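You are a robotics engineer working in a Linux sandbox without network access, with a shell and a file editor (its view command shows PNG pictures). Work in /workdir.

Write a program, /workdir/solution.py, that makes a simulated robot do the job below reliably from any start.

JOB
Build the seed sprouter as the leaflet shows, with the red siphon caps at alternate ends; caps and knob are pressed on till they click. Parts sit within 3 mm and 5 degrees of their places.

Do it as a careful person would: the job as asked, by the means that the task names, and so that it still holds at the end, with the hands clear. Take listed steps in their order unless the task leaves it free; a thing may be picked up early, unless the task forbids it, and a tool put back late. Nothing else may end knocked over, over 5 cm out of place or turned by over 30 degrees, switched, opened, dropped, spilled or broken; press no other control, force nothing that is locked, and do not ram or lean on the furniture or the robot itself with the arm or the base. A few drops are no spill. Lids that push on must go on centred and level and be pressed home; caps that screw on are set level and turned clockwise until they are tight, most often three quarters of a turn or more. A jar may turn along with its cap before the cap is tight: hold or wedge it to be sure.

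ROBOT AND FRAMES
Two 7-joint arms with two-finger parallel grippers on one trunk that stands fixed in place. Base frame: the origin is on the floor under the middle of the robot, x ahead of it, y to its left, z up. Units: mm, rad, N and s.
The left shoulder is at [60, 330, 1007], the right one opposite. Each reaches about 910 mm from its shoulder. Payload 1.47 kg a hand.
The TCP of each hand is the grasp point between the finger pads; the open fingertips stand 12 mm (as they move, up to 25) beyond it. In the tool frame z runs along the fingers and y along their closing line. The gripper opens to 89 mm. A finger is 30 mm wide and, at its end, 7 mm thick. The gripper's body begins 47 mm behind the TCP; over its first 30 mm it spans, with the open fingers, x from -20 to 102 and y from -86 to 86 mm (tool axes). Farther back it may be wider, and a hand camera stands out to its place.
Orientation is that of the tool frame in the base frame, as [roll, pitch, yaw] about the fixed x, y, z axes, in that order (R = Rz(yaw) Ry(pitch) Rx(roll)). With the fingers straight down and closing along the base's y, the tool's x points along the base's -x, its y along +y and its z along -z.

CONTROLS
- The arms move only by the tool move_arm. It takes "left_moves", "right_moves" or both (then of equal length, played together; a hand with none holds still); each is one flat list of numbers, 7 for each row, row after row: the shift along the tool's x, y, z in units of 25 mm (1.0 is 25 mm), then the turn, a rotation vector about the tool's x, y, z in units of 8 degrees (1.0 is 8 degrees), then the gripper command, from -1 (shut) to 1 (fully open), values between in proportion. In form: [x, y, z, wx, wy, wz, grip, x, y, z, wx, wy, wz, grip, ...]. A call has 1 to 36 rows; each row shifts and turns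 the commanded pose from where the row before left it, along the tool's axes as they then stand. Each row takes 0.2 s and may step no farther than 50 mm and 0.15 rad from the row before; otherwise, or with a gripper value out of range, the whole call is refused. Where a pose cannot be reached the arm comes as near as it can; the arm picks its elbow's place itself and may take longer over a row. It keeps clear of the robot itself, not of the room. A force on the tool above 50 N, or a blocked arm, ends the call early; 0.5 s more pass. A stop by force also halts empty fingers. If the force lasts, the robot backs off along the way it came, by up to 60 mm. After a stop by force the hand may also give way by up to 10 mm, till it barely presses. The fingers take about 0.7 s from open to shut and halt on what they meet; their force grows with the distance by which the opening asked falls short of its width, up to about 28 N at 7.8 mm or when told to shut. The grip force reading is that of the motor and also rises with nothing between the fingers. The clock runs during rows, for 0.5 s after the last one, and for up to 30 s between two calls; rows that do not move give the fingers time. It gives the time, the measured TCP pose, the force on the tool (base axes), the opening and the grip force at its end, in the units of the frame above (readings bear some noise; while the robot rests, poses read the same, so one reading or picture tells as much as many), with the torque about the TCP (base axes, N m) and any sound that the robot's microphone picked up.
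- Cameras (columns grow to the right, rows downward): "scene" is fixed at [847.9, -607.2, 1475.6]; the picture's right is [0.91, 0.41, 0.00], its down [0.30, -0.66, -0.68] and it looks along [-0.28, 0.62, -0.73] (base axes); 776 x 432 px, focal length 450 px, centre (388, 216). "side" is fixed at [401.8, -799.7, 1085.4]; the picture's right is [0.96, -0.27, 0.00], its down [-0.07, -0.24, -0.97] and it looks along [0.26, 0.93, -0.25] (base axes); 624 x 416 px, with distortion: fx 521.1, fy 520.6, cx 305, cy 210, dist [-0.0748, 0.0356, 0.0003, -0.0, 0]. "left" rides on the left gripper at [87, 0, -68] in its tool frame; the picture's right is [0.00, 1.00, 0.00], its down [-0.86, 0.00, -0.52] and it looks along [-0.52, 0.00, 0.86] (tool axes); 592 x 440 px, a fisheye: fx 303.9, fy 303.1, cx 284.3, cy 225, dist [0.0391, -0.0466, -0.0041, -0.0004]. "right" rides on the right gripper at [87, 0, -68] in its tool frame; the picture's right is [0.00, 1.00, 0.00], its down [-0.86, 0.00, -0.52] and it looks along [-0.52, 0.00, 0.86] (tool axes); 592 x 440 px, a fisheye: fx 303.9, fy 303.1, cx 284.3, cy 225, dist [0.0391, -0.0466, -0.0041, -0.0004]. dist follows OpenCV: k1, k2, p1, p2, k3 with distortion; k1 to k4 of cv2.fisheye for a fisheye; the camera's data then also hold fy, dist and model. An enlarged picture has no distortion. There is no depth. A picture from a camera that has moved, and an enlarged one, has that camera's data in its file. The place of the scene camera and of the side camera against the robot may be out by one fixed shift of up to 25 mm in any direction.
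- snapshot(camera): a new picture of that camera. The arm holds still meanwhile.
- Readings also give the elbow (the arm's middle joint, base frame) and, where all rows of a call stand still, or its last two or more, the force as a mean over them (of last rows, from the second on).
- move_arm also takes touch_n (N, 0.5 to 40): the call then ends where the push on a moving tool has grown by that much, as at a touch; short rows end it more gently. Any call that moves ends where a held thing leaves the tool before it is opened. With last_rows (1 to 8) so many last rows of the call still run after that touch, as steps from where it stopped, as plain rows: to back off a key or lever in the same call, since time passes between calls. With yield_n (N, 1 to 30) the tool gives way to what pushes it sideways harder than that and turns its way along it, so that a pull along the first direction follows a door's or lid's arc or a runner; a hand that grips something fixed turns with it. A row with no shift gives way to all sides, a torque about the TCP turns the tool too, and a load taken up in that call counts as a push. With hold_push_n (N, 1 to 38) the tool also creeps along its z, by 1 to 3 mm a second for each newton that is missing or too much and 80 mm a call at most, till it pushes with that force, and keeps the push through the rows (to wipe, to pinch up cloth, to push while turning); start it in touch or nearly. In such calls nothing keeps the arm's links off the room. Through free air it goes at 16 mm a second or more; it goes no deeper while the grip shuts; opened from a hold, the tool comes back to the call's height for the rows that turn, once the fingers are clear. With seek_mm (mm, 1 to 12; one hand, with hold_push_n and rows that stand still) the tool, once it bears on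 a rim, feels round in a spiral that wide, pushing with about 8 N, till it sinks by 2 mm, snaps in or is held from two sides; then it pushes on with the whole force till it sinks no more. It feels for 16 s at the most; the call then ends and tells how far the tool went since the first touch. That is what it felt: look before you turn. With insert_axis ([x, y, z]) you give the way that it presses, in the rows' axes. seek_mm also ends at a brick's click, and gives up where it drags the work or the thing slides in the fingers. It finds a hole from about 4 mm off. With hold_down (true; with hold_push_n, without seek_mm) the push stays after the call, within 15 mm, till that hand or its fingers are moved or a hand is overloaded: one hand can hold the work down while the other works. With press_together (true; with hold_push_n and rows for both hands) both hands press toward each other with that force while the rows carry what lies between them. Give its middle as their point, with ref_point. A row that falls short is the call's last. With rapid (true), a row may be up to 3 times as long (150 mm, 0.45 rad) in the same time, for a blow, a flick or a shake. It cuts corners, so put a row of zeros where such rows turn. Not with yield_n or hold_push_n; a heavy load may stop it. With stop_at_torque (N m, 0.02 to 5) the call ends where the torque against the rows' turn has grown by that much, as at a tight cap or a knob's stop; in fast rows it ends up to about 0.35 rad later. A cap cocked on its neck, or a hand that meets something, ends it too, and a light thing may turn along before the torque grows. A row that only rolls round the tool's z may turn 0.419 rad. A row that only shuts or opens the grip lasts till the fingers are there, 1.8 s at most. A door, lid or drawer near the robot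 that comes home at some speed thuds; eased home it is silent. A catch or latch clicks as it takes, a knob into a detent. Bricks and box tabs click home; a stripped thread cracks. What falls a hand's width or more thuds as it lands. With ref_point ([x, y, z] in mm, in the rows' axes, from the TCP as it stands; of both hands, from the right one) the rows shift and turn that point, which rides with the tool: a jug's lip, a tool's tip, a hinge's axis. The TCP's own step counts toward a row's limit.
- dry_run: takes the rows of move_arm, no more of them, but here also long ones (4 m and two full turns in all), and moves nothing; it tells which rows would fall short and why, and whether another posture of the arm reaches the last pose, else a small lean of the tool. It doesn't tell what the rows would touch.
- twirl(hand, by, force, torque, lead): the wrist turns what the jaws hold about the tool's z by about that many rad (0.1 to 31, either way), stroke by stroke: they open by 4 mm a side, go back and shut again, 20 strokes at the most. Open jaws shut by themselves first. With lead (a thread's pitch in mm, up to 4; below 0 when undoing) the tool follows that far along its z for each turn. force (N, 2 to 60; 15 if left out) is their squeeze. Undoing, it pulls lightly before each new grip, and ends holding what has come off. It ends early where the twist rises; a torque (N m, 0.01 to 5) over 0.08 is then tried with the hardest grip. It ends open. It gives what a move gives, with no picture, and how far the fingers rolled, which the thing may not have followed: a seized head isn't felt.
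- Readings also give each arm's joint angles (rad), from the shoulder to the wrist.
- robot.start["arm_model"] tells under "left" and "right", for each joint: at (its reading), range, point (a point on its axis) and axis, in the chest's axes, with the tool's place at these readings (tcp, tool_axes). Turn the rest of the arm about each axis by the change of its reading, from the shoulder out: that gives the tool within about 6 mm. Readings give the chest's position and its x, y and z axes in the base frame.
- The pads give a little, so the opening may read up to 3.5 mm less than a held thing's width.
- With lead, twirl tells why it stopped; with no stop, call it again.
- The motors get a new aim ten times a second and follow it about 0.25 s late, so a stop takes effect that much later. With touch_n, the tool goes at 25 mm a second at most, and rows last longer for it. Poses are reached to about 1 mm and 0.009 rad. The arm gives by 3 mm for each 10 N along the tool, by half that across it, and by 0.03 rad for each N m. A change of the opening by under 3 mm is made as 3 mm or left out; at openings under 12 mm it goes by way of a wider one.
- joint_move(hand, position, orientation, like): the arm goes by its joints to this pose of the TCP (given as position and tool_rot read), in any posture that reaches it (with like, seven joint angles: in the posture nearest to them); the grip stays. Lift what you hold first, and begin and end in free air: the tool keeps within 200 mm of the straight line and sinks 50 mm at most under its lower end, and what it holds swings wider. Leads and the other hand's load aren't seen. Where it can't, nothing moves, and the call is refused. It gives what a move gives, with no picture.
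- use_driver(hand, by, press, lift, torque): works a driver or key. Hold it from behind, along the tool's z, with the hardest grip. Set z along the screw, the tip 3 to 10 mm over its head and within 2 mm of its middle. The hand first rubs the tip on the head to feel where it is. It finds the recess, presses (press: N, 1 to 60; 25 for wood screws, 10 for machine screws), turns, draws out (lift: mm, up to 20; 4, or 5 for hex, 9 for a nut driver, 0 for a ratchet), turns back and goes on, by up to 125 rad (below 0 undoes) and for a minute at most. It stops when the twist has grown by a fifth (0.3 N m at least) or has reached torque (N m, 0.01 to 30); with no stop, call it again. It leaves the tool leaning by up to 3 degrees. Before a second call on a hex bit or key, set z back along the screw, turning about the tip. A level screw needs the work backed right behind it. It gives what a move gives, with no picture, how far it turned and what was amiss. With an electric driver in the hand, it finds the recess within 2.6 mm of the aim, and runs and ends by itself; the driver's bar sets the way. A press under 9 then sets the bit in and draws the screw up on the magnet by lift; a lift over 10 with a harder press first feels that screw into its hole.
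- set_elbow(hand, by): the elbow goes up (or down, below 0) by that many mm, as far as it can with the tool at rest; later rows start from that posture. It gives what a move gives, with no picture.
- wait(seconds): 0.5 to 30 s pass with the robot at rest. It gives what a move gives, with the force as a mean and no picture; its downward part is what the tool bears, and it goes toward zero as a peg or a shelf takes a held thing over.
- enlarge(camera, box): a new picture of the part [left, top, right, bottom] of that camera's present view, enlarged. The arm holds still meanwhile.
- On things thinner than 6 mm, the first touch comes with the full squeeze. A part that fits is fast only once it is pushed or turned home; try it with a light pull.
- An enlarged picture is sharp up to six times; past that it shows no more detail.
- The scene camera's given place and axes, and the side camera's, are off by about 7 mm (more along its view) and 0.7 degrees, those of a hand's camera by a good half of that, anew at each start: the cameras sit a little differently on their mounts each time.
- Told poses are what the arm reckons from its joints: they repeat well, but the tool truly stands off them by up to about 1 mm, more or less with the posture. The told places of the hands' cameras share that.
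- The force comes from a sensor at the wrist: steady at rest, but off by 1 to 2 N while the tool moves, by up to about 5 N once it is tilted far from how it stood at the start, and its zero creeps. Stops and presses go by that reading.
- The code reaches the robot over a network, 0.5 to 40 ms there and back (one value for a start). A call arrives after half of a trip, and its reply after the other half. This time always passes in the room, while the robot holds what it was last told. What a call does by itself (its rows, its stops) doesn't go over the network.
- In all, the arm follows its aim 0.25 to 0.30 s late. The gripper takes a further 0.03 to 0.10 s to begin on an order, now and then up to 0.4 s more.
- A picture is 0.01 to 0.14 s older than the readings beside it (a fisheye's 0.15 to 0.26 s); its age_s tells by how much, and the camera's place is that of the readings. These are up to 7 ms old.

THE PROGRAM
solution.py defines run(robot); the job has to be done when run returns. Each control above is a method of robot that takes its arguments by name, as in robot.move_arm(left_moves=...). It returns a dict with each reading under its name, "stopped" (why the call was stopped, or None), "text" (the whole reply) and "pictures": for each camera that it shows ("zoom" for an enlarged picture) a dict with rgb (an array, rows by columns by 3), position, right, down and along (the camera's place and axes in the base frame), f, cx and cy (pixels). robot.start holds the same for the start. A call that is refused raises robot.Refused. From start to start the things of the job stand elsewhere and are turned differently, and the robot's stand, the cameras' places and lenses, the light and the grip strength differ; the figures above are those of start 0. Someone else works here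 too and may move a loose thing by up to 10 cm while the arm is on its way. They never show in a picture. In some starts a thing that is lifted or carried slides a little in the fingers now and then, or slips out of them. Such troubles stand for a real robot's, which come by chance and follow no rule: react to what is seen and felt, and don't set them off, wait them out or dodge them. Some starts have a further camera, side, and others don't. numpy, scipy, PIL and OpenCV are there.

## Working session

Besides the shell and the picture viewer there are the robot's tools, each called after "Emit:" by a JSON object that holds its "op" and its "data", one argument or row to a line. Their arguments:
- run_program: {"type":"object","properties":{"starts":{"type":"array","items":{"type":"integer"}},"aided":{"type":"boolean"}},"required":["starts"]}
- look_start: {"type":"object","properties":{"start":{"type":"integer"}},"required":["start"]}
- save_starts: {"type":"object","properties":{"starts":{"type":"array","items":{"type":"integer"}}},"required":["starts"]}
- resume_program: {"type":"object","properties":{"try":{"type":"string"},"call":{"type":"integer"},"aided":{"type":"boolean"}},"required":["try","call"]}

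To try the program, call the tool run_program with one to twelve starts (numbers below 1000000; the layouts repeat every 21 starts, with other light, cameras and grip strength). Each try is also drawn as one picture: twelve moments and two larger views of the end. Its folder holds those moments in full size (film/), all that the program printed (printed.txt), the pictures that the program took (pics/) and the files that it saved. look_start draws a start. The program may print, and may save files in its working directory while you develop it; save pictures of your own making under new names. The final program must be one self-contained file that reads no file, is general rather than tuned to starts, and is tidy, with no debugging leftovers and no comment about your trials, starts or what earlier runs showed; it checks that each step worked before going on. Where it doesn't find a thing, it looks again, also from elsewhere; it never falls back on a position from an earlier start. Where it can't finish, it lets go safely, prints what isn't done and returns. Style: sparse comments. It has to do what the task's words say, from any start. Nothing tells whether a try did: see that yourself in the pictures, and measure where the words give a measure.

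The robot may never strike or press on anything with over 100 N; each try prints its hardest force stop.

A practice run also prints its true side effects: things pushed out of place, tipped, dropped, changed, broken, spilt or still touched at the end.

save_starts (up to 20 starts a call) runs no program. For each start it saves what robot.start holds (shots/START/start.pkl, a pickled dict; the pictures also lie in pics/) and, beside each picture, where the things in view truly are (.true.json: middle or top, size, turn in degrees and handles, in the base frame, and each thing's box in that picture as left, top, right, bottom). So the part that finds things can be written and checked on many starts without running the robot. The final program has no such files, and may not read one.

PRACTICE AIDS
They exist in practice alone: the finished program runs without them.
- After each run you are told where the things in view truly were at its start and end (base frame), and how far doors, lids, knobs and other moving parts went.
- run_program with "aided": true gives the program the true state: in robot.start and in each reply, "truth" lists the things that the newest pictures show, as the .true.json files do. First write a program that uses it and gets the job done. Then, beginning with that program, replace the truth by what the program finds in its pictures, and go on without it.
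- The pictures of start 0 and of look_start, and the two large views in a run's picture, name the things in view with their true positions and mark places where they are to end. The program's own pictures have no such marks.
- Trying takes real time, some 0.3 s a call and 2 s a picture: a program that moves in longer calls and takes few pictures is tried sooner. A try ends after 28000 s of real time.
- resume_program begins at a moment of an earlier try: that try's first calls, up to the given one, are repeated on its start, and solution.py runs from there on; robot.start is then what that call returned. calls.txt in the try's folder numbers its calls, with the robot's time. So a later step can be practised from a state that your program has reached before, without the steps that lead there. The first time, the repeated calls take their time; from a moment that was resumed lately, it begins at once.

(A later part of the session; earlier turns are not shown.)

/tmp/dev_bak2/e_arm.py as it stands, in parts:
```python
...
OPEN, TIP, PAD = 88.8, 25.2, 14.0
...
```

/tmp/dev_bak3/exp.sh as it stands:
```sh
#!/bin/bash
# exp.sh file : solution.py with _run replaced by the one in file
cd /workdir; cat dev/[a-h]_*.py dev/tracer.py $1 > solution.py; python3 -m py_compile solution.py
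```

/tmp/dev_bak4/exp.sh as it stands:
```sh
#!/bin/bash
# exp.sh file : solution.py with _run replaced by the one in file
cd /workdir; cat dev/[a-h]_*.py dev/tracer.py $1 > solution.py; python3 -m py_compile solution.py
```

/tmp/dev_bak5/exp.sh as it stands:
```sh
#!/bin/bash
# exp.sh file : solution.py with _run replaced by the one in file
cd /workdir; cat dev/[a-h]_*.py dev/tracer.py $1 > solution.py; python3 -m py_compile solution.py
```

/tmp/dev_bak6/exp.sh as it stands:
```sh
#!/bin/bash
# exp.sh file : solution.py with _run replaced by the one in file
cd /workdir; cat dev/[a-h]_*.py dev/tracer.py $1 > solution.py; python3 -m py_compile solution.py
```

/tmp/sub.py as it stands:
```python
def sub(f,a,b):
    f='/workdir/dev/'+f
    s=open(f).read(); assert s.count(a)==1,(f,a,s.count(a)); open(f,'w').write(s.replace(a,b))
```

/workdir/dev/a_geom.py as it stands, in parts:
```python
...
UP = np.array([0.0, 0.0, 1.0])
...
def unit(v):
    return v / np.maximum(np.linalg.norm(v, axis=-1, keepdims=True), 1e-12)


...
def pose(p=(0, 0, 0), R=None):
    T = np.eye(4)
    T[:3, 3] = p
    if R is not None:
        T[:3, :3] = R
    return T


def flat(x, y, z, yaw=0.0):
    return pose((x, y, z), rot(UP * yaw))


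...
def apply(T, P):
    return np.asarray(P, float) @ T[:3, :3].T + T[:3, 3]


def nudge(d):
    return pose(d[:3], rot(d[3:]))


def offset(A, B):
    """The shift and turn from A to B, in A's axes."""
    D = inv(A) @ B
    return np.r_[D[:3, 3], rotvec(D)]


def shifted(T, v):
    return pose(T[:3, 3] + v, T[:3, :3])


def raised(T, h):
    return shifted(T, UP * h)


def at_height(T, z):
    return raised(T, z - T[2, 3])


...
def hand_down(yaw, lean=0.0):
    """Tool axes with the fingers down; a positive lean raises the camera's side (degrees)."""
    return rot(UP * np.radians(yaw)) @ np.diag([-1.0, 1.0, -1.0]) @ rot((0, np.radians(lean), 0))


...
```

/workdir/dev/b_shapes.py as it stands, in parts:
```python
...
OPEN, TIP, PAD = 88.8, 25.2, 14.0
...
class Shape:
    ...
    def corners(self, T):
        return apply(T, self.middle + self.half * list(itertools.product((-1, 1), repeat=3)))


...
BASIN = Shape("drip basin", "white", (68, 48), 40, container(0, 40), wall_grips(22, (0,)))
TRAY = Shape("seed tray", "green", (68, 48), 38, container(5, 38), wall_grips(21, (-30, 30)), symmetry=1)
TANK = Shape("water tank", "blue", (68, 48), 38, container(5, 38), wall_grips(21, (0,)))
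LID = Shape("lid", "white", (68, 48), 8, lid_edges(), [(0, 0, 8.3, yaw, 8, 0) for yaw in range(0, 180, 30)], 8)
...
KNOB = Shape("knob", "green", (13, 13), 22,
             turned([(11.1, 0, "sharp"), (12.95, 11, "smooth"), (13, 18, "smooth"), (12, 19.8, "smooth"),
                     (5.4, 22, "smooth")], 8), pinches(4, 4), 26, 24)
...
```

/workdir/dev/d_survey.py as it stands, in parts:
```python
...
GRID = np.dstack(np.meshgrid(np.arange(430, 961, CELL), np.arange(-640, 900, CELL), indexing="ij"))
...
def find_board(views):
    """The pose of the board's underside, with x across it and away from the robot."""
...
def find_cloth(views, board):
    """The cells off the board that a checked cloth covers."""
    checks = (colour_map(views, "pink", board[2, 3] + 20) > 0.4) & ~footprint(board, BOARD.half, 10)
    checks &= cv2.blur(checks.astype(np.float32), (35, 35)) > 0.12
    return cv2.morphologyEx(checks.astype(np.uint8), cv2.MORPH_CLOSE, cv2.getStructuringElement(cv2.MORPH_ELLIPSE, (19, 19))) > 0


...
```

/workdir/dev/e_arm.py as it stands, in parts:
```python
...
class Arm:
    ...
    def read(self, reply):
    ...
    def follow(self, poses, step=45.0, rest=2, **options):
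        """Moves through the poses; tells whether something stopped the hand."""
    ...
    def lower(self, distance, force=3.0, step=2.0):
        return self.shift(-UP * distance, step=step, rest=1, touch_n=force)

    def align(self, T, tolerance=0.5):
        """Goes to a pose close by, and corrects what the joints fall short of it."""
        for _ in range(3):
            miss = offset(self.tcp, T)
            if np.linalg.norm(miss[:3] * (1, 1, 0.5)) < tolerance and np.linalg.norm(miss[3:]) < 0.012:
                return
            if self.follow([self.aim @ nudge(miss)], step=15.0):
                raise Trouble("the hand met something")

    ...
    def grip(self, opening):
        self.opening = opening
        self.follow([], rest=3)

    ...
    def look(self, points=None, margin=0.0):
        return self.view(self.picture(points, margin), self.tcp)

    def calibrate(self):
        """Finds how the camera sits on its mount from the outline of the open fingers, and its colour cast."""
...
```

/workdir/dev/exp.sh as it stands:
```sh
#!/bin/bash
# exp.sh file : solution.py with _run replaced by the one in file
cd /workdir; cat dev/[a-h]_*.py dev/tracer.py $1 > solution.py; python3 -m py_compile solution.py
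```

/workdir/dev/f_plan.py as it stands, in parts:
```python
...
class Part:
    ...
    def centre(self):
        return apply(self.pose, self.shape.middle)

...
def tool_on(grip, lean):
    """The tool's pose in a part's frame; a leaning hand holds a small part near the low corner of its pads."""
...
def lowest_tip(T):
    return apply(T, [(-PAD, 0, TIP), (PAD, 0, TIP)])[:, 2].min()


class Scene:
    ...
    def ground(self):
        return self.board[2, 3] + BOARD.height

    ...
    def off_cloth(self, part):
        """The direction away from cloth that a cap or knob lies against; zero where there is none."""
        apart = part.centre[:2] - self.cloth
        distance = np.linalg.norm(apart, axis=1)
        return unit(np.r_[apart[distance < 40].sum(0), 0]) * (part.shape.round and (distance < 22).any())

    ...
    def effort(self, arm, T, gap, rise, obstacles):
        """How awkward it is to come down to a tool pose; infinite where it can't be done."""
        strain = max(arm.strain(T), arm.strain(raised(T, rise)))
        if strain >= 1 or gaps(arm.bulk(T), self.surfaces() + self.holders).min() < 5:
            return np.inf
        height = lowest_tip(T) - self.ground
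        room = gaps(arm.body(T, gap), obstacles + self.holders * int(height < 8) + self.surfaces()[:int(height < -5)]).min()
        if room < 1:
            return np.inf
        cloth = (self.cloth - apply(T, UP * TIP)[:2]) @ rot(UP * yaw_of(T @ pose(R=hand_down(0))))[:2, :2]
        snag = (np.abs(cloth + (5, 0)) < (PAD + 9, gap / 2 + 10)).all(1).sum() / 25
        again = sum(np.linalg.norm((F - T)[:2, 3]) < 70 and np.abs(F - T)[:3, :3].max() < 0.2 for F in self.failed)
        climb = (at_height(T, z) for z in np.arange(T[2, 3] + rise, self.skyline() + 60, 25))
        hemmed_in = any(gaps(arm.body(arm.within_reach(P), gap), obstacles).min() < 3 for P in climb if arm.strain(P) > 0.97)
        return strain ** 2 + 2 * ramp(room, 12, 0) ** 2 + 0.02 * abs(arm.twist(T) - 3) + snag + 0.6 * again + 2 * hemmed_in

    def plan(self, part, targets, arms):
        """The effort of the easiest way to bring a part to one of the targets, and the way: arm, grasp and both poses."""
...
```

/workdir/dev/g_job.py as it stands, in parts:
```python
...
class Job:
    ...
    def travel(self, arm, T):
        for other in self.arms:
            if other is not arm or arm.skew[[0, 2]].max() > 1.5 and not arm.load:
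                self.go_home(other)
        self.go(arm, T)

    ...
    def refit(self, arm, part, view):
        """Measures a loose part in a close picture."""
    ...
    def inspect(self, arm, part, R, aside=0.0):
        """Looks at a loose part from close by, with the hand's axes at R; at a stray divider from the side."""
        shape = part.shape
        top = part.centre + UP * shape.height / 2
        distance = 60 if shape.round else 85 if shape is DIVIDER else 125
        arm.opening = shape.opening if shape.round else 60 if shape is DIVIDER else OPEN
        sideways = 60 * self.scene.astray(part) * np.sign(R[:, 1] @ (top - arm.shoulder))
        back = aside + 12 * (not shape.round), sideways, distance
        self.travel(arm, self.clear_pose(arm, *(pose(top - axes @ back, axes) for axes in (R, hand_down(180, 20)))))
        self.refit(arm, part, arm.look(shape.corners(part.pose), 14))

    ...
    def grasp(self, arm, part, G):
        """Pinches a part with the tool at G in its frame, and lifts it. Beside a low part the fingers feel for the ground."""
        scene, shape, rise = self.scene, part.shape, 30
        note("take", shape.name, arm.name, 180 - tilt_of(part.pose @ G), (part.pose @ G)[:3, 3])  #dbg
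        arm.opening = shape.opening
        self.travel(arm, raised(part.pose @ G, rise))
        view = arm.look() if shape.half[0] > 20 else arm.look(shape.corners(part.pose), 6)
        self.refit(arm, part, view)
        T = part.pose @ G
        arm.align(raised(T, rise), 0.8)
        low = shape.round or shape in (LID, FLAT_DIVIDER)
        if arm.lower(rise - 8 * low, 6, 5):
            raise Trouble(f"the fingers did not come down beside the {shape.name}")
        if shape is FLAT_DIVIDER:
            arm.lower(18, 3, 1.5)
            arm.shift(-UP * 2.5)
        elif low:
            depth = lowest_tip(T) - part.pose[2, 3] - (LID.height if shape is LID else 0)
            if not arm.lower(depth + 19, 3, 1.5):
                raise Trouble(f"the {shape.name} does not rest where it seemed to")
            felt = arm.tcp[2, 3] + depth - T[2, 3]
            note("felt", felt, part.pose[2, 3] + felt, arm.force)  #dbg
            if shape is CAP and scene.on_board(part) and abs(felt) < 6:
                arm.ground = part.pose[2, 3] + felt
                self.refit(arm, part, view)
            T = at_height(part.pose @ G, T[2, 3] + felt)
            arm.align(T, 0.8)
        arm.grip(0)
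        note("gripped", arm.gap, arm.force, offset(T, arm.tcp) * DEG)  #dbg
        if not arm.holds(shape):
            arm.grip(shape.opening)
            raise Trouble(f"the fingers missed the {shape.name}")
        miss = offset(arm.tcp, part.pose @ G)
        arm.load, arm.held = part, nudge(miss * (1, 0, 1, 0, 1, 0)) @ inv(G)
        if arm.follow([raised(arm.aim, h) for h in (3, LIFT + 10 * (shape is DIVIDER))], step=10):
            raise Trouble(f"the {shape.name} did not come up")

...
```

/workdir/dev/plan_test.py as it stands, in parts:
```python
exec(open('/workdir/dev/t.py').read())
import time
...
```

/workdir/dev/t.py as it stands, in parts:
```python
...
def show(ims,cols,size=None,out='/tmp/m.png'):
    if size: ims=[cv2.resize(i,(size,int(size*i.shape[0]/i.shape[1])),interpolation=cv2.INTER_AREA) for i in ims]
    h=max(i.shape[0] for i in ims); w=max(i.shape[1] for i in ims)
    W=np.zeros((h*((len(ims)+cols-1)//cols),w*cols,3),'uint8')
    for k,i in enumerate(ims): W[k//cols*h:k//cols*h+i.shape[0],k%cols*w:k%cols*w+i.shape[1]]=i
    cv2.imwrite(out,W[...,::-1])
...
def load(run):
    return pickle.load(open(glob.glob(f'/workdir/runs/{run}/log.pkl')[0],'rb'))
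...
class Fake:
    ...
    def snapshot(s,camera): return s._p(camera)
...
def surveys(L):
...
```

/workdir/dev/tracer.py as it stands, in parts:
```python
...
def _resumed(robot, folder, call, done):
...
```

View /tmp/m.png

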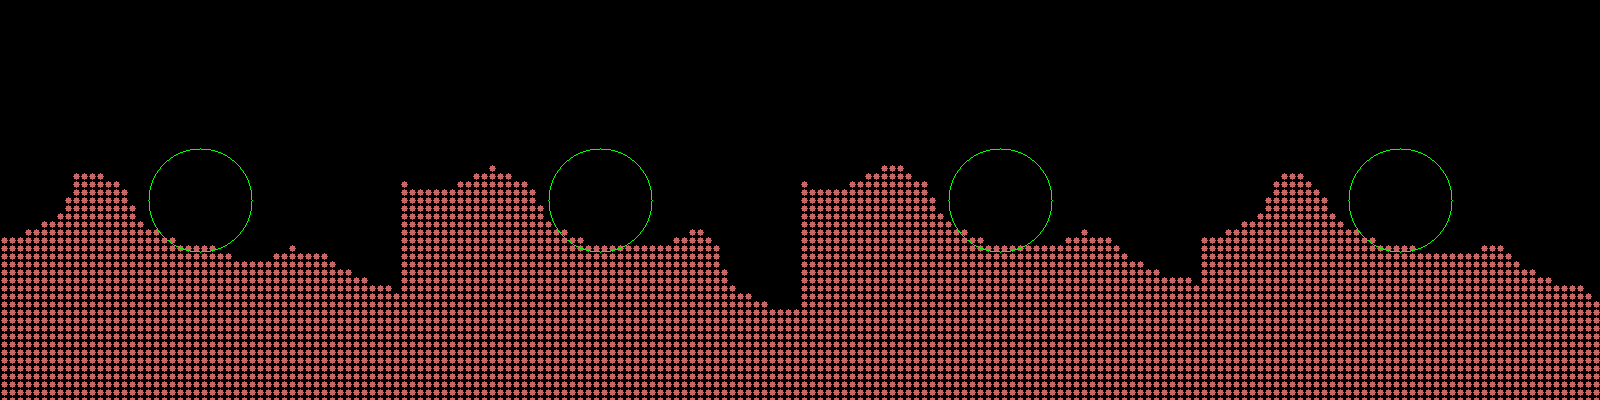

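```bash
cd /workdir; cat > /tmp/x5.py <<'EOF'

def _run(robot):
    queue = open("/tmp/queue.txt").read().strip().split("\n")
    open("/tmp/queue.txt", "w").write("\n".join(queue[1:] + queue[:1]))
    run, call, yaw, lean, d, opening = queue[0].split()
    yaw, lean, d, opening = map(float, (yaw, lean, d, opening))
    job = _resumed(robot, run, int(call), 12)
    scene = job.scene
    scene.board, scene.cloth = _pickle.load(open("/tmp/cloths.pkl", "rb"))[run]
    arm = job.arms[0]
    arm.grip(OPEN)
    arm.calibrated = arm.calibrate()
    part = Part(KNOB, flat(741, -288, 742))
    scene.loose = [part]
    job.inspect(arm, part, hand_down(270 + yaw, 0))
    where = lambda: [(t["centre"], t["tilt"]) for t in robot.snapshot(camera="right")["truth"] if t["name"] == "lid knob"]
    away = hand_down(270 + yaw)[:, 0]
    G = lambda: pose(part.pose[:3, 3]) @ tool_on((*(away * d)[:2], 3, 270 + yaw, 0, 0), lean)
    arm.opening = opening
    job.travel(arm, raised(shifted(G(), away * 16), 30))
    job.refit(arm, part, arm.look(part.shape.corners(part.pose), 6))
    T = G()
    arm.align(raised(shifted(T, away * 16), 30), 0.8)
    arm.lower(22, 6, 5)
    depth = lowest_tip(T) - part.pose[2, 3]
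    arm.lower(depth + 19, 3, 1.5)
    felt = arm.tcp[2, 3] + depth - T[2, 3]
    T = raised(T, felt)
    out = [where()]
    arm.align(shifted(T, away * 16), 0.8)
    for s in (10, 5, 0):
        arm.follow([arm.aim @ nudge(offset(arm.tcp, shifted(T, away * s)))], step=3)
        out.append(where())
    arm.grip(0)
    out.append((arm.gap, where()))
    arm.follow([shifted(arm.aim, away * 16 + UP * h) for h in (3, 15)], step=10)
    print(queue[0], "|", out, arm.gap, where())
EOF
dev/exp.sh /tmp/x5.py; cat > /tmp/queue.txt <<'EOF'
032_start161 421 0 0 9.5 34
032_start161 421 -17 0 9.5 41
032_start161 421 -17 0 5 34
032_start161 421 -17 -12 5 34
032_start161 421 -30 0 5 34
EOF
```

```text
(no output)
```

Emit:
{"op": "resume_program", "data": {
  "try": "032_start161",
  "call": 421,
  "aided": true
}}

```text
start 161: the program ran to its end; ended at 782 s after 23 calls; force stops 0; side effects: sprouter knob is still touched; picture: runs/034_start161/film.png
truly, at the start (base frame, mm): drip basin middle [593.0, 179.0, 776.0], turned 147.0 degrees; seed tray middle [740.0, 338.0, 775.0], turned -90.0 degrees; divider middle [734.0, -100.0, 768.0], turned -90.0 degrees; seed tray middle [610.0, 338.0, 775.0], turned -90.0 degrees; divider middle [734.0, -145.0, 768.0], turned -90.0 degrees; seed tray middle [761.0, 593.0, 773.0], turned 124.0 degrees; divider middle [734.0, -190.0, 768.0], turned -90.0 degrees; water tank middle [588.0, 514.0, 775.0], turned 78.0 degrees; sprouter lid middle [734.0, 2.0, 765.0], turned -90.0 degrees; siphon cap middle [546.0, 15.0, 764.0], turned -180.0 degrees; siphon cap middle [570.0, -29.0, 764.0], turned 147.0 degrees; siphon cap middle [611.0, -112.0, 764.0], turned -74.0 degrees; lid knob middle [741.0, -288.0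, 751.0], turned 155.0 degrees
truly, at the end (base frame, mm): drip basin middle [579.0, 83.0, 776.0], turned 90.0 degrees; seed tray middle [579.0, 83.0, 843.0], turned 90.0 degrees; seed tray middle [579.0, 83.0, 810.0], turned -90.0 degrees; seed tray middle [579.0, 83.0, 876.0], turned -90.0 degrees; water tank middle [578.0, 82.0, 909.0], turned 90.0 degrees; sprouter lid middle [578.0, 81.0, 931.0], turned -90.0 degrees; lid knob middle [741.0, -272.0, 766.0], turned 155.0 degrees; checked napkin middle [720.0, -342.0, 761.0], its own corners [[728.0, -297.0, 741.0], [617.0, -321.0, 742.0], [745.0, -350.0, 779.0], [809.0, -396.0, 741.0]], 26% lying open; spinner leaflet middle [721.0, -157.0, 529.0], turned -90.0 degrees; jar leaflet middle [928.0, -157.0, 529.0], turned -90.0 degrees; sprouter board middle [674.0, 170.0, 752.0], turned -90.0 degrees
032_start161 421 0 0 9.5 34 | [[([741.0, -288.0, 751.0], 180)], [([741.0, -288.0, 751.0], 180)], [([741.0, -288.0, 751.0], 180)], [([741.0, -288.0, 751.0], 180)], (26.0, [([742.0, -288.0, 751.0], 179)])] 26.0 [([741.0, -272.0, 766.0], 179)]
calls 23 pictures 10 cpu 1
```

Emit:
{"op": "resume_program", "data": {
  "try": "032_start161",
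  "call": 421,
  "aided": true
}}

```text
start 161: the program ran to its end; ended at 782 s after 23 calls; force stops 0; side effects: sprouter knob is still touched; picture: runs/035_start161/film.png
truly, at the start (base frame, mm): drip basin middle [593.0, 179.0, 776.0], turned 147.0 degrees; seed tray middle [740.0, 338.0, 775.0], turned -90.0 degrees; divider middle [734.0, -100.0, 768.0], turned -90.0 degrees; seed tray middle [610.0, 338.0, 775.0], turned -90.0 degrees; divider middle [734.0, -145.0, 768.0], turned -90.0 degrees; seed tray middle [761.0, 593.0, 773.0], turned 124.0 degrees; divider middle [734.0, -190.0, 768.0], turned -90.0 degrees; water tank middle [588.0, 514.0, 775.0], turned 78.0 degrees; sprouter lid middle [734.0, 2.0, 765.0], turned -90.0 degrees; siphon cap middle [546.0, 15.0, 764.0], turned -180.0 degrees; siphon cap middle [570.0, -29.0, 764.0], turned 147.0 degrees; siphon cap middle [611.0, -112.0, 764.0], turned -74.0 degrees; lid knob middle [741.0, -288.0, 751.0], turned 155.0 degrees
truly, at the end (base frame, mm): drip basin middle [579.0, 83.0, 776.0], turned 90.0 degrees; seed tray middle [579.0, 83.0, 843.0], turned 90.0 degrees; seed tray middle [579.0, 83.0, 810.0], turned -90.0 degrees; seed tray middle [579.0, 83.0, 876.0], turned -90.0 degrees; water tank middle [578.0, 82.0, 909.0], turned 90.0 degrees; sprouter lid middle [578.0, 81.0, 931.0], turned -90.0 degrees; lid knob middle [746.0, -272.0, 766.0], turned 155.0 degrees; checked napkin middle [720.0, -342.0, 761.0], its own corners [[728.0, -298.0, 741.0], [617.0, -320.0, 742.0], [745.0, -350.0, 779.0], [809.0, -396.0, 741.0]], 27% lying open; spinner leaflet middle [721.0, -157.0, 529.0], turned -90.0 degrees; jar leaflet middle [928.0, -157.0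, 529.0], turned -90.0 degrees; sprouter board middle [674.0, 170.0, 752.0], turned -90.0 degrees
032_start161 421 -17 0 9.5 41 | [[([741.0, -288.0, 751.0], 180)], [([741.0, -288.0, 751.0], 180)], [([741.0, -288.0, 751.0], 180)], [([741.0, -288.0, 751.0], 180)], (25.5, [([741.0, -288.0, 751.0], 179)])] 25.5 [([746.0, -272.0, 766.0], 179)]
calls 23 pictures 10 cpu 1
```

Emit:
{"op": "resume_program", "data": {
  "try": "032_start161",
  "call": 421,
  "aided": true
}}

```text
start 161: the program ran to its end; ended at 782 s after 24 calls; force stops 0; side effects: sprouter knob is still touched; picture: runs/036_start161/film.png
truly, at the start (base frame, mm): drip basin middle [593.0, 179.0, 776.0], turned 147.0 degrees; seed tray middle [740.0, 338.0, 775.0], turned -90.0 degrees; divider middle [734.0, -100.0, 768.0], turned -90.0 degrees; seed tray middle [610.0, 338.0, 775.0], turned -90.0 degrees; divider middle [734.0, -145.0, 768.0], turned -90.0 degrees; seed tray middle [761.0, 593.0, 773.0], turned 124.0 degrees; divider middle [734.0, -190.0, 768.0], turned -90.0 degrees; water tank middle [588.0, 514.0, 775.0], turned 78.0 degrees; sprouter lid middle [734.0, 2.0, 765.0], turned -90.0 degrees; siphon cap middle [546.0, 15.0, 764.0], turned -180.0 degrees; siphon cap middle [570.0, -29.0, 764.0], turned 147.0 degrees; siphon cap middle [611.0, -112.0, 764.0], turned -74.0 degrees; lid knob middle [741.0, -288.0, 751.0], turned 155.0 degrees
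truly, at the end (base frame, mm): drip basin middle [579.0, 83.0, 776.0], turned 90.0 degrees; seed tray middle [579.0, 83.0, 843.0], turned 90.0 degrees; seed tray middle [579.0, 83.0, 810.0], turned -90.0 degrees; seed tray middle [579.0, 83.0, 876.0], turned -90.0 degrees; water tank middle [578.0, 82.0, 909.0], turned 90.0 degrees; sprouter lid middle [578.0, 81.0, 931.0], turned -90.0 degrees; lid knob middle [746.0, -272.0, 767.0], turned 154.0 degrees; checked napkin middle [720.0, -342.0, 761.0], its own corners [[728.0, -298.0, 741.0], [617.0, -320.0, 742.0], [745.0, -350.0, 779.0], [809.0, -396.0, 741.0]], 26% lying open; spinner leaflet middle [721.0, -157.0, 529.0], turned -90.0 degrees; jar leaflet middle [928.0, -157.0, 529.0], turned -90.0 degrees; sprouter board middle [674.0, 170.0, 752.0], turned -90.0 degrees
032_start161 421 -17 0 5 34 | [[([741.0, -288.0, 751.0], 180)], [([741.0, -288.0, 751.0], 180)], [([741.0, -288.0, 751.0], 180)], [([741.0, -288.0, 751.0], 180)], (25.5, [([741.0, -288.0, 751.0], 179)])] 25.5 [([746.0, -272.0, 767.0], 179)]
calls 24 pictures 10 cpu 1
```

Emit:
{"op": "resume_program", "data": {
  "try": "032_start161",
  "call": 421,
  "aided": true
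}}

```text
start 161: the program ran to its end; ended at 783 s after 24 calls; force stops 0; side effects: sprouter knob is still touched; picture: runs/037_start161/film.png
truly, at the start (base frame, mm): drip basin middle [593.0, 179.0, 776.0], turned 147.0 degrees; seed tray middle [740.0, 338.0, 775.0], turned -90.0 degrees; divider middle [734.0, -100.0, 768.0], turned -90.0 degrees; seed tray middle [610.0, 338.0, 775.0], turned -90.0 degrees; divider middle [734.0, -145.0, 768.0], turned -90.0 degrees; seed tray middle [761.0, 593.0, 773.0], turned 124.0 degrees; divider middle [734.0, -190.0, 768.0], turned -90.0 degrees; water tank middle [588.0, 514.0, 775.0], turned 78.0 degrees; sprouter lid middle [734.0, 2.0, 765.0], turned -90.0 degrees; siphon cap middle [546.0, 15.0, 764.0], turned -180.0 degrees; siphon cap middle [570.0, -29.0, 764.0], turned 147.0 degrees; siphon cap middle [611.0, -112.0, 764.0], turned -74.0 degrees; lid knob middle [741.0, -288.0, 751.0], turned 155.0 degrees
truly, at the end (base frame, mm): drip basin middle [579.0, 83.0, 776.0], turned 90.0 degrees; seed tray middle [579.0, 83.0, 843.0], turned 90.0 degrees; seed tray middle [579.0, 83.0, 810.0], turned -90.0 degrees; seed tray middle [579.0, 83.0, 876.0], turned -90.0 degrees; water tank middle [578.0, 82.0, 909.0], turned 90.0 degrees; sprouter lid middle [578.0, 81.0, 931.0], turned -90.0 degrees; lid knob middle [747.0, -272.0, 766.0], turned 155.0 degrees; checked napkin middle [720.0, -342.0, 761.0], its own corners [[728.0, -298.0, 741.0], [617.0, -320.0, 742.0], [745.0, -350.0, 780.0], [809.0, -396.0, 741.0]], 27% lying open; spinner leaflet middle [721.0, -157.0, 529.0], turned -90.0 degrees; jar leaflet middle [928.0, -157.0, 529.0], turned -90.0 degrees;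 sprouter board middle [674.0, 170.0, 752.0], turned -90.0 degrees
032_start161 421 -17 -12 5 34 | [[([741.0, -288.0, 751.0], 180)], [([741.0, -288.0, 751.0], 180)], [([741.0, -288.0, 751.0], 180)], [([741.0, -288.0, 751.0], 180)], (25.5, [([741.0, -288.0, 751.0], 180)])] 25.5 [([747.0, -272.0, 766.0], 180)]
calls 24 pictures 10 cpu 1
```

Emit:
{"op": "resume_program", "data": {
  "try": "032_start161",
  "call": 421,
  "aided": true
}}

```text
start 161: the program ran to its end; ended at 781 s after 23 calls; force stops 0; side effects: sprouter knob is still touched; picture: runs/038_start161/film.png
truly, at the start (base frame, mm): drip basin middle [593.0, 179.0, 776.0], turned 147.0 degrees; seed tray middle [740.0, 338.0, 775.0], turned -90.0 degrees; divider middle [734.0, -100.0, 768.0], turned -90.0 degrees; seed tray middle [610.0, 338.0, 775.0], turned -90.0 degrees; divider middle [734.0, -145.0, 768.0], turned -90.0 degrees; seed tray middle [761.0, 593.0, 773.0], turned 124.0 degrees; divider middle [734.0, -190.0, 768.0], turned -90.0 degrees; water tank middle [588.0, 514.0, 775.0], turned 78.0 degrees; sprouter lid middle [734.0, 2.0, 765.0], turned -90.0 degrees; siphon cap middle [546.0, 15.0, 764.0], turned -180.0 degrees; siphon cap middle [570.0, -29.0, 764.0], turned 147.0 degrees; siphon cap middle [611.0, -112.0, 764.0], turned -74.0 degrees; lid knob middle [741.0, -288.0, 751.0], turned 155.0 degrees
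truly, at the end (base frame, mm): drip basin middle [579.0, 83.0, 776.0], turned 90.0 degrees; seed tray middle [579.0, 83.0, 843.0], turned 90.0 degrees; seed tray middle [579.0, 83.0, 810.0], turned -90.0 degrees; seed tray middle [579.0, 83.0, 876.0], turned -90.0 degrees; water tank middle [578.0, 82.0, 909.0], turned 90.0 degrees; sprouter lid middle [578.0, 81.0, 931.0], turned -90.0 degrees; lid knob middle [750.0, -273.0, 766.0], turned 155.0 degrees; checked napkin middle [720.0, -342.0, 761.0], its own corners [[727.0, -298.0, 741.0], [617.0, -321.0, 742.0], [745.0, -350.0, 779.0], [809.0, -396.0, 741.0]], 26% lying open; spinner leaflet middle [721.0, -157.0, 529.0], turned -90.0 degrees; jar leaflet middle [928.0, -157.0, 529.0], turned -90.0 degrees; sprouter board middle [674.0, 170.0, 752.0], turned -90.0 degrees
032_start161 421 -30 0 5 34 | [[([741.0, -288.0, 751.0], 180)], [([741.0, -288.0, 751.0], 180)], [([741.0, -288.0, 751.0], 180)], [([741.0, -288.0, 751.0], 180)], (26.0, [([741.0, -288.0, 751.0], 179)])] 26.0 [([750.0, -273.0, 766.0], 179)]
calls 23 pictures 10 cpu 1
```

```bash
cd /workdir; cat > /tmp/p6.py <<'EOF'
exec(open('/tmp/sub.py').read())
sub('g_job.py','''        """Pinches a part with the tool at G in its frame, and lifts it. Beside a low part the fingers feel for the ground."""
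''','''        """Pinches a part with the tool at G in its frame, and lifts it.

        Beside a low part the fingers feel for the ground; beside cloth they creep in from the free side.
        """
''')
sub('g_job.py','''        arm.opening = shape.opening
        self.travel(arm, raised(part.pose @ G, rise))
''','''        along = unit((part.pose @ G)[:3, 0] * (1, 1, 0))
        aside = 16 * along * np.sign(along @ scene.off_cloth(part))
        arm.opening = shape.width + 8 if aside.any() else shape.opening
        self.travel(arm, shifted(part.pose @ G, aside + UP * rise))
''')
sub('g_job.py','''        arm.align(raised(T, rise), 0.8)
''','''        arm.align(shifted(T, aside + UP * rise), 0.8)
''')
sub('g_job.py','''            T = at_height(part.pose @ G, T[2, 3] + felt)
            arm.align(T, 0.8)
''','''            T = at_height(part.pose @ G, T[2, 3] + felt)
            for share in (1, 0) if aside.any() else (0,):
                arm.align(shifted(T, aside * share), 0.8, step=3)
''')
sub('g_job.py','''[raised(arm.aim, h) for h in''','''[shifted(arm.aim, aside + UP * h) for h in''')
sub('e_arm.py','''    def align(self, T, tolerance=0.5):''','''    def align(self, T, tolerance=0.5, step=15.0):''')
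sub('e_arm.py','''nudge(miss)], step=15.0):''','''nudge(miss)], step=step):''')
EOF
python3 /tmp/p6.py; cat > /tmp/pl.py <<'EOF'
exec(open('/workdir/dev/t.py').read())
CL=pickle.load(open('/tmp/cloths.pkl','rb'))
L=load('032_start161'); r=Fake(L); arms=[Arm(r,'right'),Arm(r,'left')]
src=open('/workdir/dev/f_plan.py').read()
for w in ('25','12','6'):
  exec(src.replace('.all(1).sum() / 25','.all(1).sum() / '+w))
  for run,(B,C) in CL.items():
    sc=Scene(); sc.board=at_height(B,740); sc.cloth=C; p=Part(KNOB.ways[1],flat(741.3,-287.5,740.5,0.1)); sc.loose=[p]
    sc.stack=[BASIN,TRAY,TRAY,TRAY,TANK,LID]; sc.top=flat(579,83,923,np.pi/2)
    sc.holders=[(flat(734,y,760,np.pi/2),np.array([6.,38,4])) for y in(-100,-145,-190)]
    out=[]
    for yaw in (0,0.07,0.14,0.2):
        p.pose=flat(741.3,-287.5,740.5,yaw)
        e,(arm,G,P,Q)=sc.plan(p,[flat(600,-160,756)],arms); T=P@G
        out.append('%.1f yaw %.0f lean %.0f d %s'%(e,np.degrees(np.arctan2(T[0,0],T[1,0])),np.degrees(np.arcsin(T[2,0])),(apply(T,UP*TIP)-p.centre)[:2].round()))
    print(w,run,out)
EOF
python3 /tmp/pl.py
```

```text
25 032_start161 ['2.2 yaw 30 lean 0 d [5. 8.]', '2.3 yaw 26 lean 0 d [4. 9.]', '2.3 yaw 22 lean 0 d [4. 9.]', '2.3 yaw 19 lean 0 d [3. 9.]']
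25 028_start140 ['3.2 yaw 15 lean 0 d [2. 9.]', '3.2 yaw 11 lean 0 d [2. 9.]', '3.3 yaw 7 lean 0 d [1. 9.]', '3.2 yaw 19 lean 0 d [3. 9.]']
25 027_start119 ['3.2 yaw 15 lean 0 d [2. 9.]', '3.2 yaw 11 lean 0 d [2. 9.]', '3.3 yaw 7 lean 0 d [1. 9.]', '3.2 yaw 19 lean 0 d [3. 9.]']
25 033_start161 ['2.4 yaw 15 lean 0 d [2. 9.]', '2.5 yaw 26 lean 0 d [4. 9.]', '2.4 yaw 22 lean 0 d [4. 9.]', '2.3 yaw 19 lean 0 d [3. 9.]']
12 032_start161 ['3.2 yaw 30 lean 0 d [5. 8.]', '3.4 yaw 26 lean 0 d [4. 9.]', '3.5 yaw 22 lean 0 d [4. 9.]', '3.5 yaw 19 lean 0 d [3. 9.]']
12 028_start140 ['5.3 yaw 15 lean 0 d [2. 9.]', '5.3 yaw 11 lean 0 d [2. 9.]', '5.4 yaw 7 lean 0 d [1. 9.]', '5.3 yaw 19 lean 0 d [3. 9.]']
12 027_start119 ['5.3 yaw 15 lean 0 d [2. 9.]', '5.3 yaw 11 lean 0 d [2. 9.]', '5.4 yaw 7 lean 0 d [1. 9.]', '5.3 yaw 19 lean 0 d [3. 9.]']
12 033_start161 ['3.5 yaw 15 lean 0 d [2. 9.]', '3.7 yaw 26 lean 0 d [4. 9.]', '3.6 yaw 22 lean 0 d [4. 9.]', '3.5 yaw 19 lean 0 d [3. 9.]']
6 032_start161 ['5.1 yaw 30 lean 0 d [5. 8.]', '5.5 yaw 26 lean 0 d [4. 9.]', '5.6 yaw 22 lean 0 d [4. 9.]', '5.6 yaw 19 lean 0 d [3. 9.]']
6 028_start140 ['9.3 yaw 15 lean 0 d [2. 9.]', '9.4 yaw 11 lean 0 d [2. 9.]', '9.6 yaw 7 lean 0 d [1. 9.]', '9.3 yaw 19 lean 0 d [3. 9.]']
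6 027_start119 ['9.3 yaw 15 lean 0 d [2. 9.]', '9.4 yaw 11 lean 0 d [2. 9.]', '9.6 yaw 7 lean 0 d [1. 9.]', '9.3 yaw 19 lean 0 d [3. 9.]']
6 033_start161 ['5.8 yaw 15 lean 0 d [2. 9.]', '6.1 yaw 26 lean 0 d [4. 9.]', '6.0 yaw 22 lean 0 d [4. 9.]', '5.6 yaw 19 lean 0 d [3. 9.]']
```

```bash
cd /workdir; cat > /tmp/cl2.py <<'EOF'
exec(open('/workdir/dev/t.py').read())
ims=[]; out={}
L=load('032_start161'); arms,S=surveys(L); B=at_height(find_board(S[0][1][:2]),740.2)
for k,V,_ in S[:3]:
    C=GRID[find_cloth(V,B)]
    sc=Scene(); sc.cloth=C; p=Part(KNOB.ways[1],flat(741.3,-287.5,740)); a=sc.off_cloth(p)
    print(k,len(V),a,np.degrees(np.arctan2(a[0],a[1])),np.linalg.norm(C-p.centre[:2],axis=1).min())
    im=np.zeros((400,400,3),'uint8')
    for x,y in C: cv2.circle(im,(int((x-741)*4+200),int(200-(y+288)*4)),3,(200,100,100),-1)
    cv2.circle(im,(200,200),52,(0,255,0),1); ims.append(im); out[k]=(B,C)
show(ims,4); pickle.dump(out,open('/tmp/cloths2.pkl','wb'))
EOF
python3 /tmp/cl2.py; sed -i 's/cloths.pkl/cloths2.pkl/' /tmp/pl.py; python3 /tmp/pl.py
```

```text
24 8 [0.31 0.95 0.  ] 17.800604681635004 12.519584657647396
119 7 [0.23 0.97 0.  ] 13.590167075282123 13.577186748365786
378 7 [0.26 0.97 0.  ] 15.048933696497437 13.577186748365786
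25 24 ['2.5 yaw 15 lean 0 d [2. 9.]', '2.6 yaw 26 lean 0 d [4. 9.]', '2.5 yaw 22 lean 0 d [4. 9.]', '2.4 yaw 19 lean 0 d [3. 9.]']
25 119 ['2.9 yaw 15 lean 0 d [2. 9.]', '2.9 yaw 11 lean 0 d [2. 9.]', '2.9 yaw 22 lean 0 d [4. 9.]', '2.9 yaw 19 lean 0 d [3. 9.]']
25 378 ['2.8 yaw 15 lean 0 d [2. 9.]', '2.8 yaw 11 lean 0 d [2. 9.]', '2.7 yaw 22 lean 0 d [4. 9.]', '2.7 yaw 19 lean 0 d [3. 9.]']
12 24 ['3.8 yaw 15 lean 0 d [2. 9.]', '4.0 yaw 26 lean 0 d [4. 9.]', '3.9 yaw 22 lean 0 d [4. 9.]', '3.7 yaw 19 lean 0 d [3. 9.]']
12 119 ['4.7 yaw 15 lean 0 d [2. 9.]', '4.8 yaw 11 lean 0 d [2. 9.]', '4.6 yaw 22 lean 0 d [4. 9.]', '4.6 yaw 19 lean 0 d [3. 9.]']
12 378 ['4.4 yaw 15 lean 0 d [2. 9.]', '4.4 yaw 11 lean 0 d [2. 9.]', '4.2 yaw 22 lean 0 d [4. 9.]', '4.2 yaw 19 lean 0 d [3. 9.]']
6 24 ['6.3 yaw 15 lean 0 d [2. 9.]', '6.6 yaw 26 lean 0 d [4. 9.]', '6.5 yaw 22 lean 0 d [4. 9.]', '6.1 yaw 19 lean 0 d [3. 9.]']
6 119 ['8.1 yaw 15 lean 0 d [2. 9.]', '8.3 yaw 11 lean 0 d [2. 9.]', '8.0 yaw 22 lean 0 d [4. 9.]', '8.0 yaw 19 lean 0 d [3. 9.]']
6 378 ['7.4 yaw 15 lean 0 d [2. 9.]', '7.6 yaw 11 lean 0 d [2. 9.]', '7.1 yaw 22 lean 0 d [4. 9.]', '7.1 yaw 19 lean 0 d [3. 9.]']
```

View /tmp/m.png

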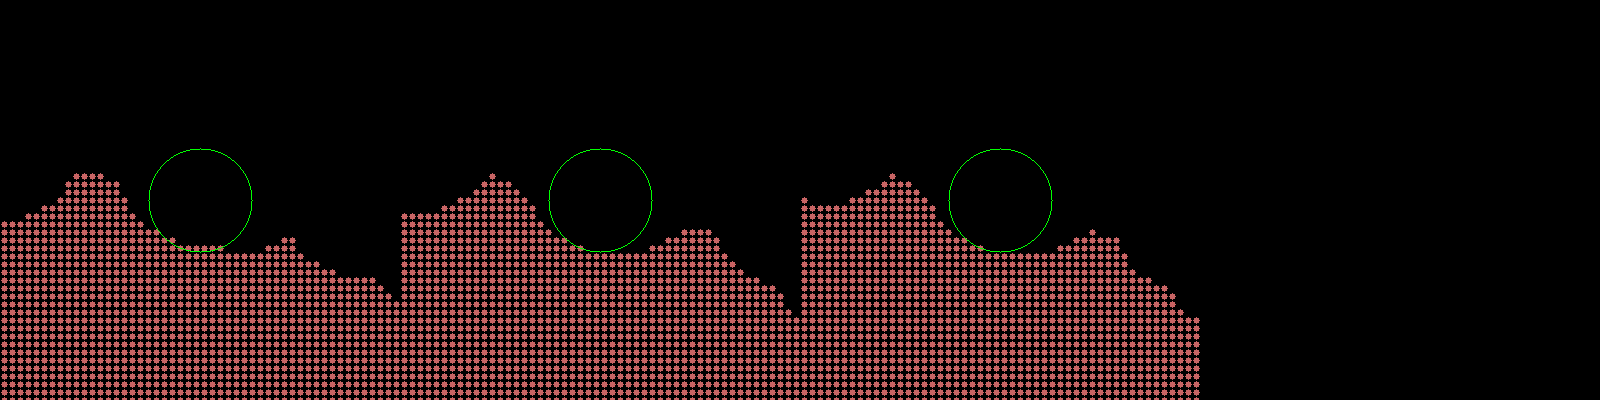

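```bash
cd /workdir; ls; cat dev/build.sh; cat dev/exp.sh; cat /tmp/x4.py; wc -l dev/*.py solution.py
```

```text
__pycache__
dev
pics
runs
shots
solution.py
start0
#!/bin/bash
# build.sh [final]
cd /workdir
if [ "$1" = final ]; then cat dev/[a-h]_*.py | grep -v '#dbg$' > solution.py; else cat dev/[a-h]_*.py dev/tracer.py > solution.py; fi
python3 -m py_compile solution.py && wc solution.py
#!/bin/bash
# exp.sh file : solution.py with _run replaced by the one in file
cd /workdir; cat dev/[a-h]_*.py dev/tracer.py $1 > solution.py; python3 -m py_compile solution.py

def _run(robot):
    job = _resumed(robot, "032_start161", 421, 12)
    job.build()
    job.withdraw()
    89 dev/a_geom.py
   169 dev/b_shapes.py
    40 dev/base0.py
   191 dev/c_vision.py
    72 dev/collect.py
   219 dev/d_survey.py
   203 dev/e_arm.py
    18 dev/ends.py
   349 dev/f_plan.py
   551 dev/g_job.py
     8 dev/judge.py
    11 dev/mont.py
    43 dev/plan_test.py
    27 dev/slides.py
    19 dev/slips.py
    32 dev/survey_test.py
    89 dev/t.py
    90 dev/tracer.py
  1892 solution.py
  4112 total
```

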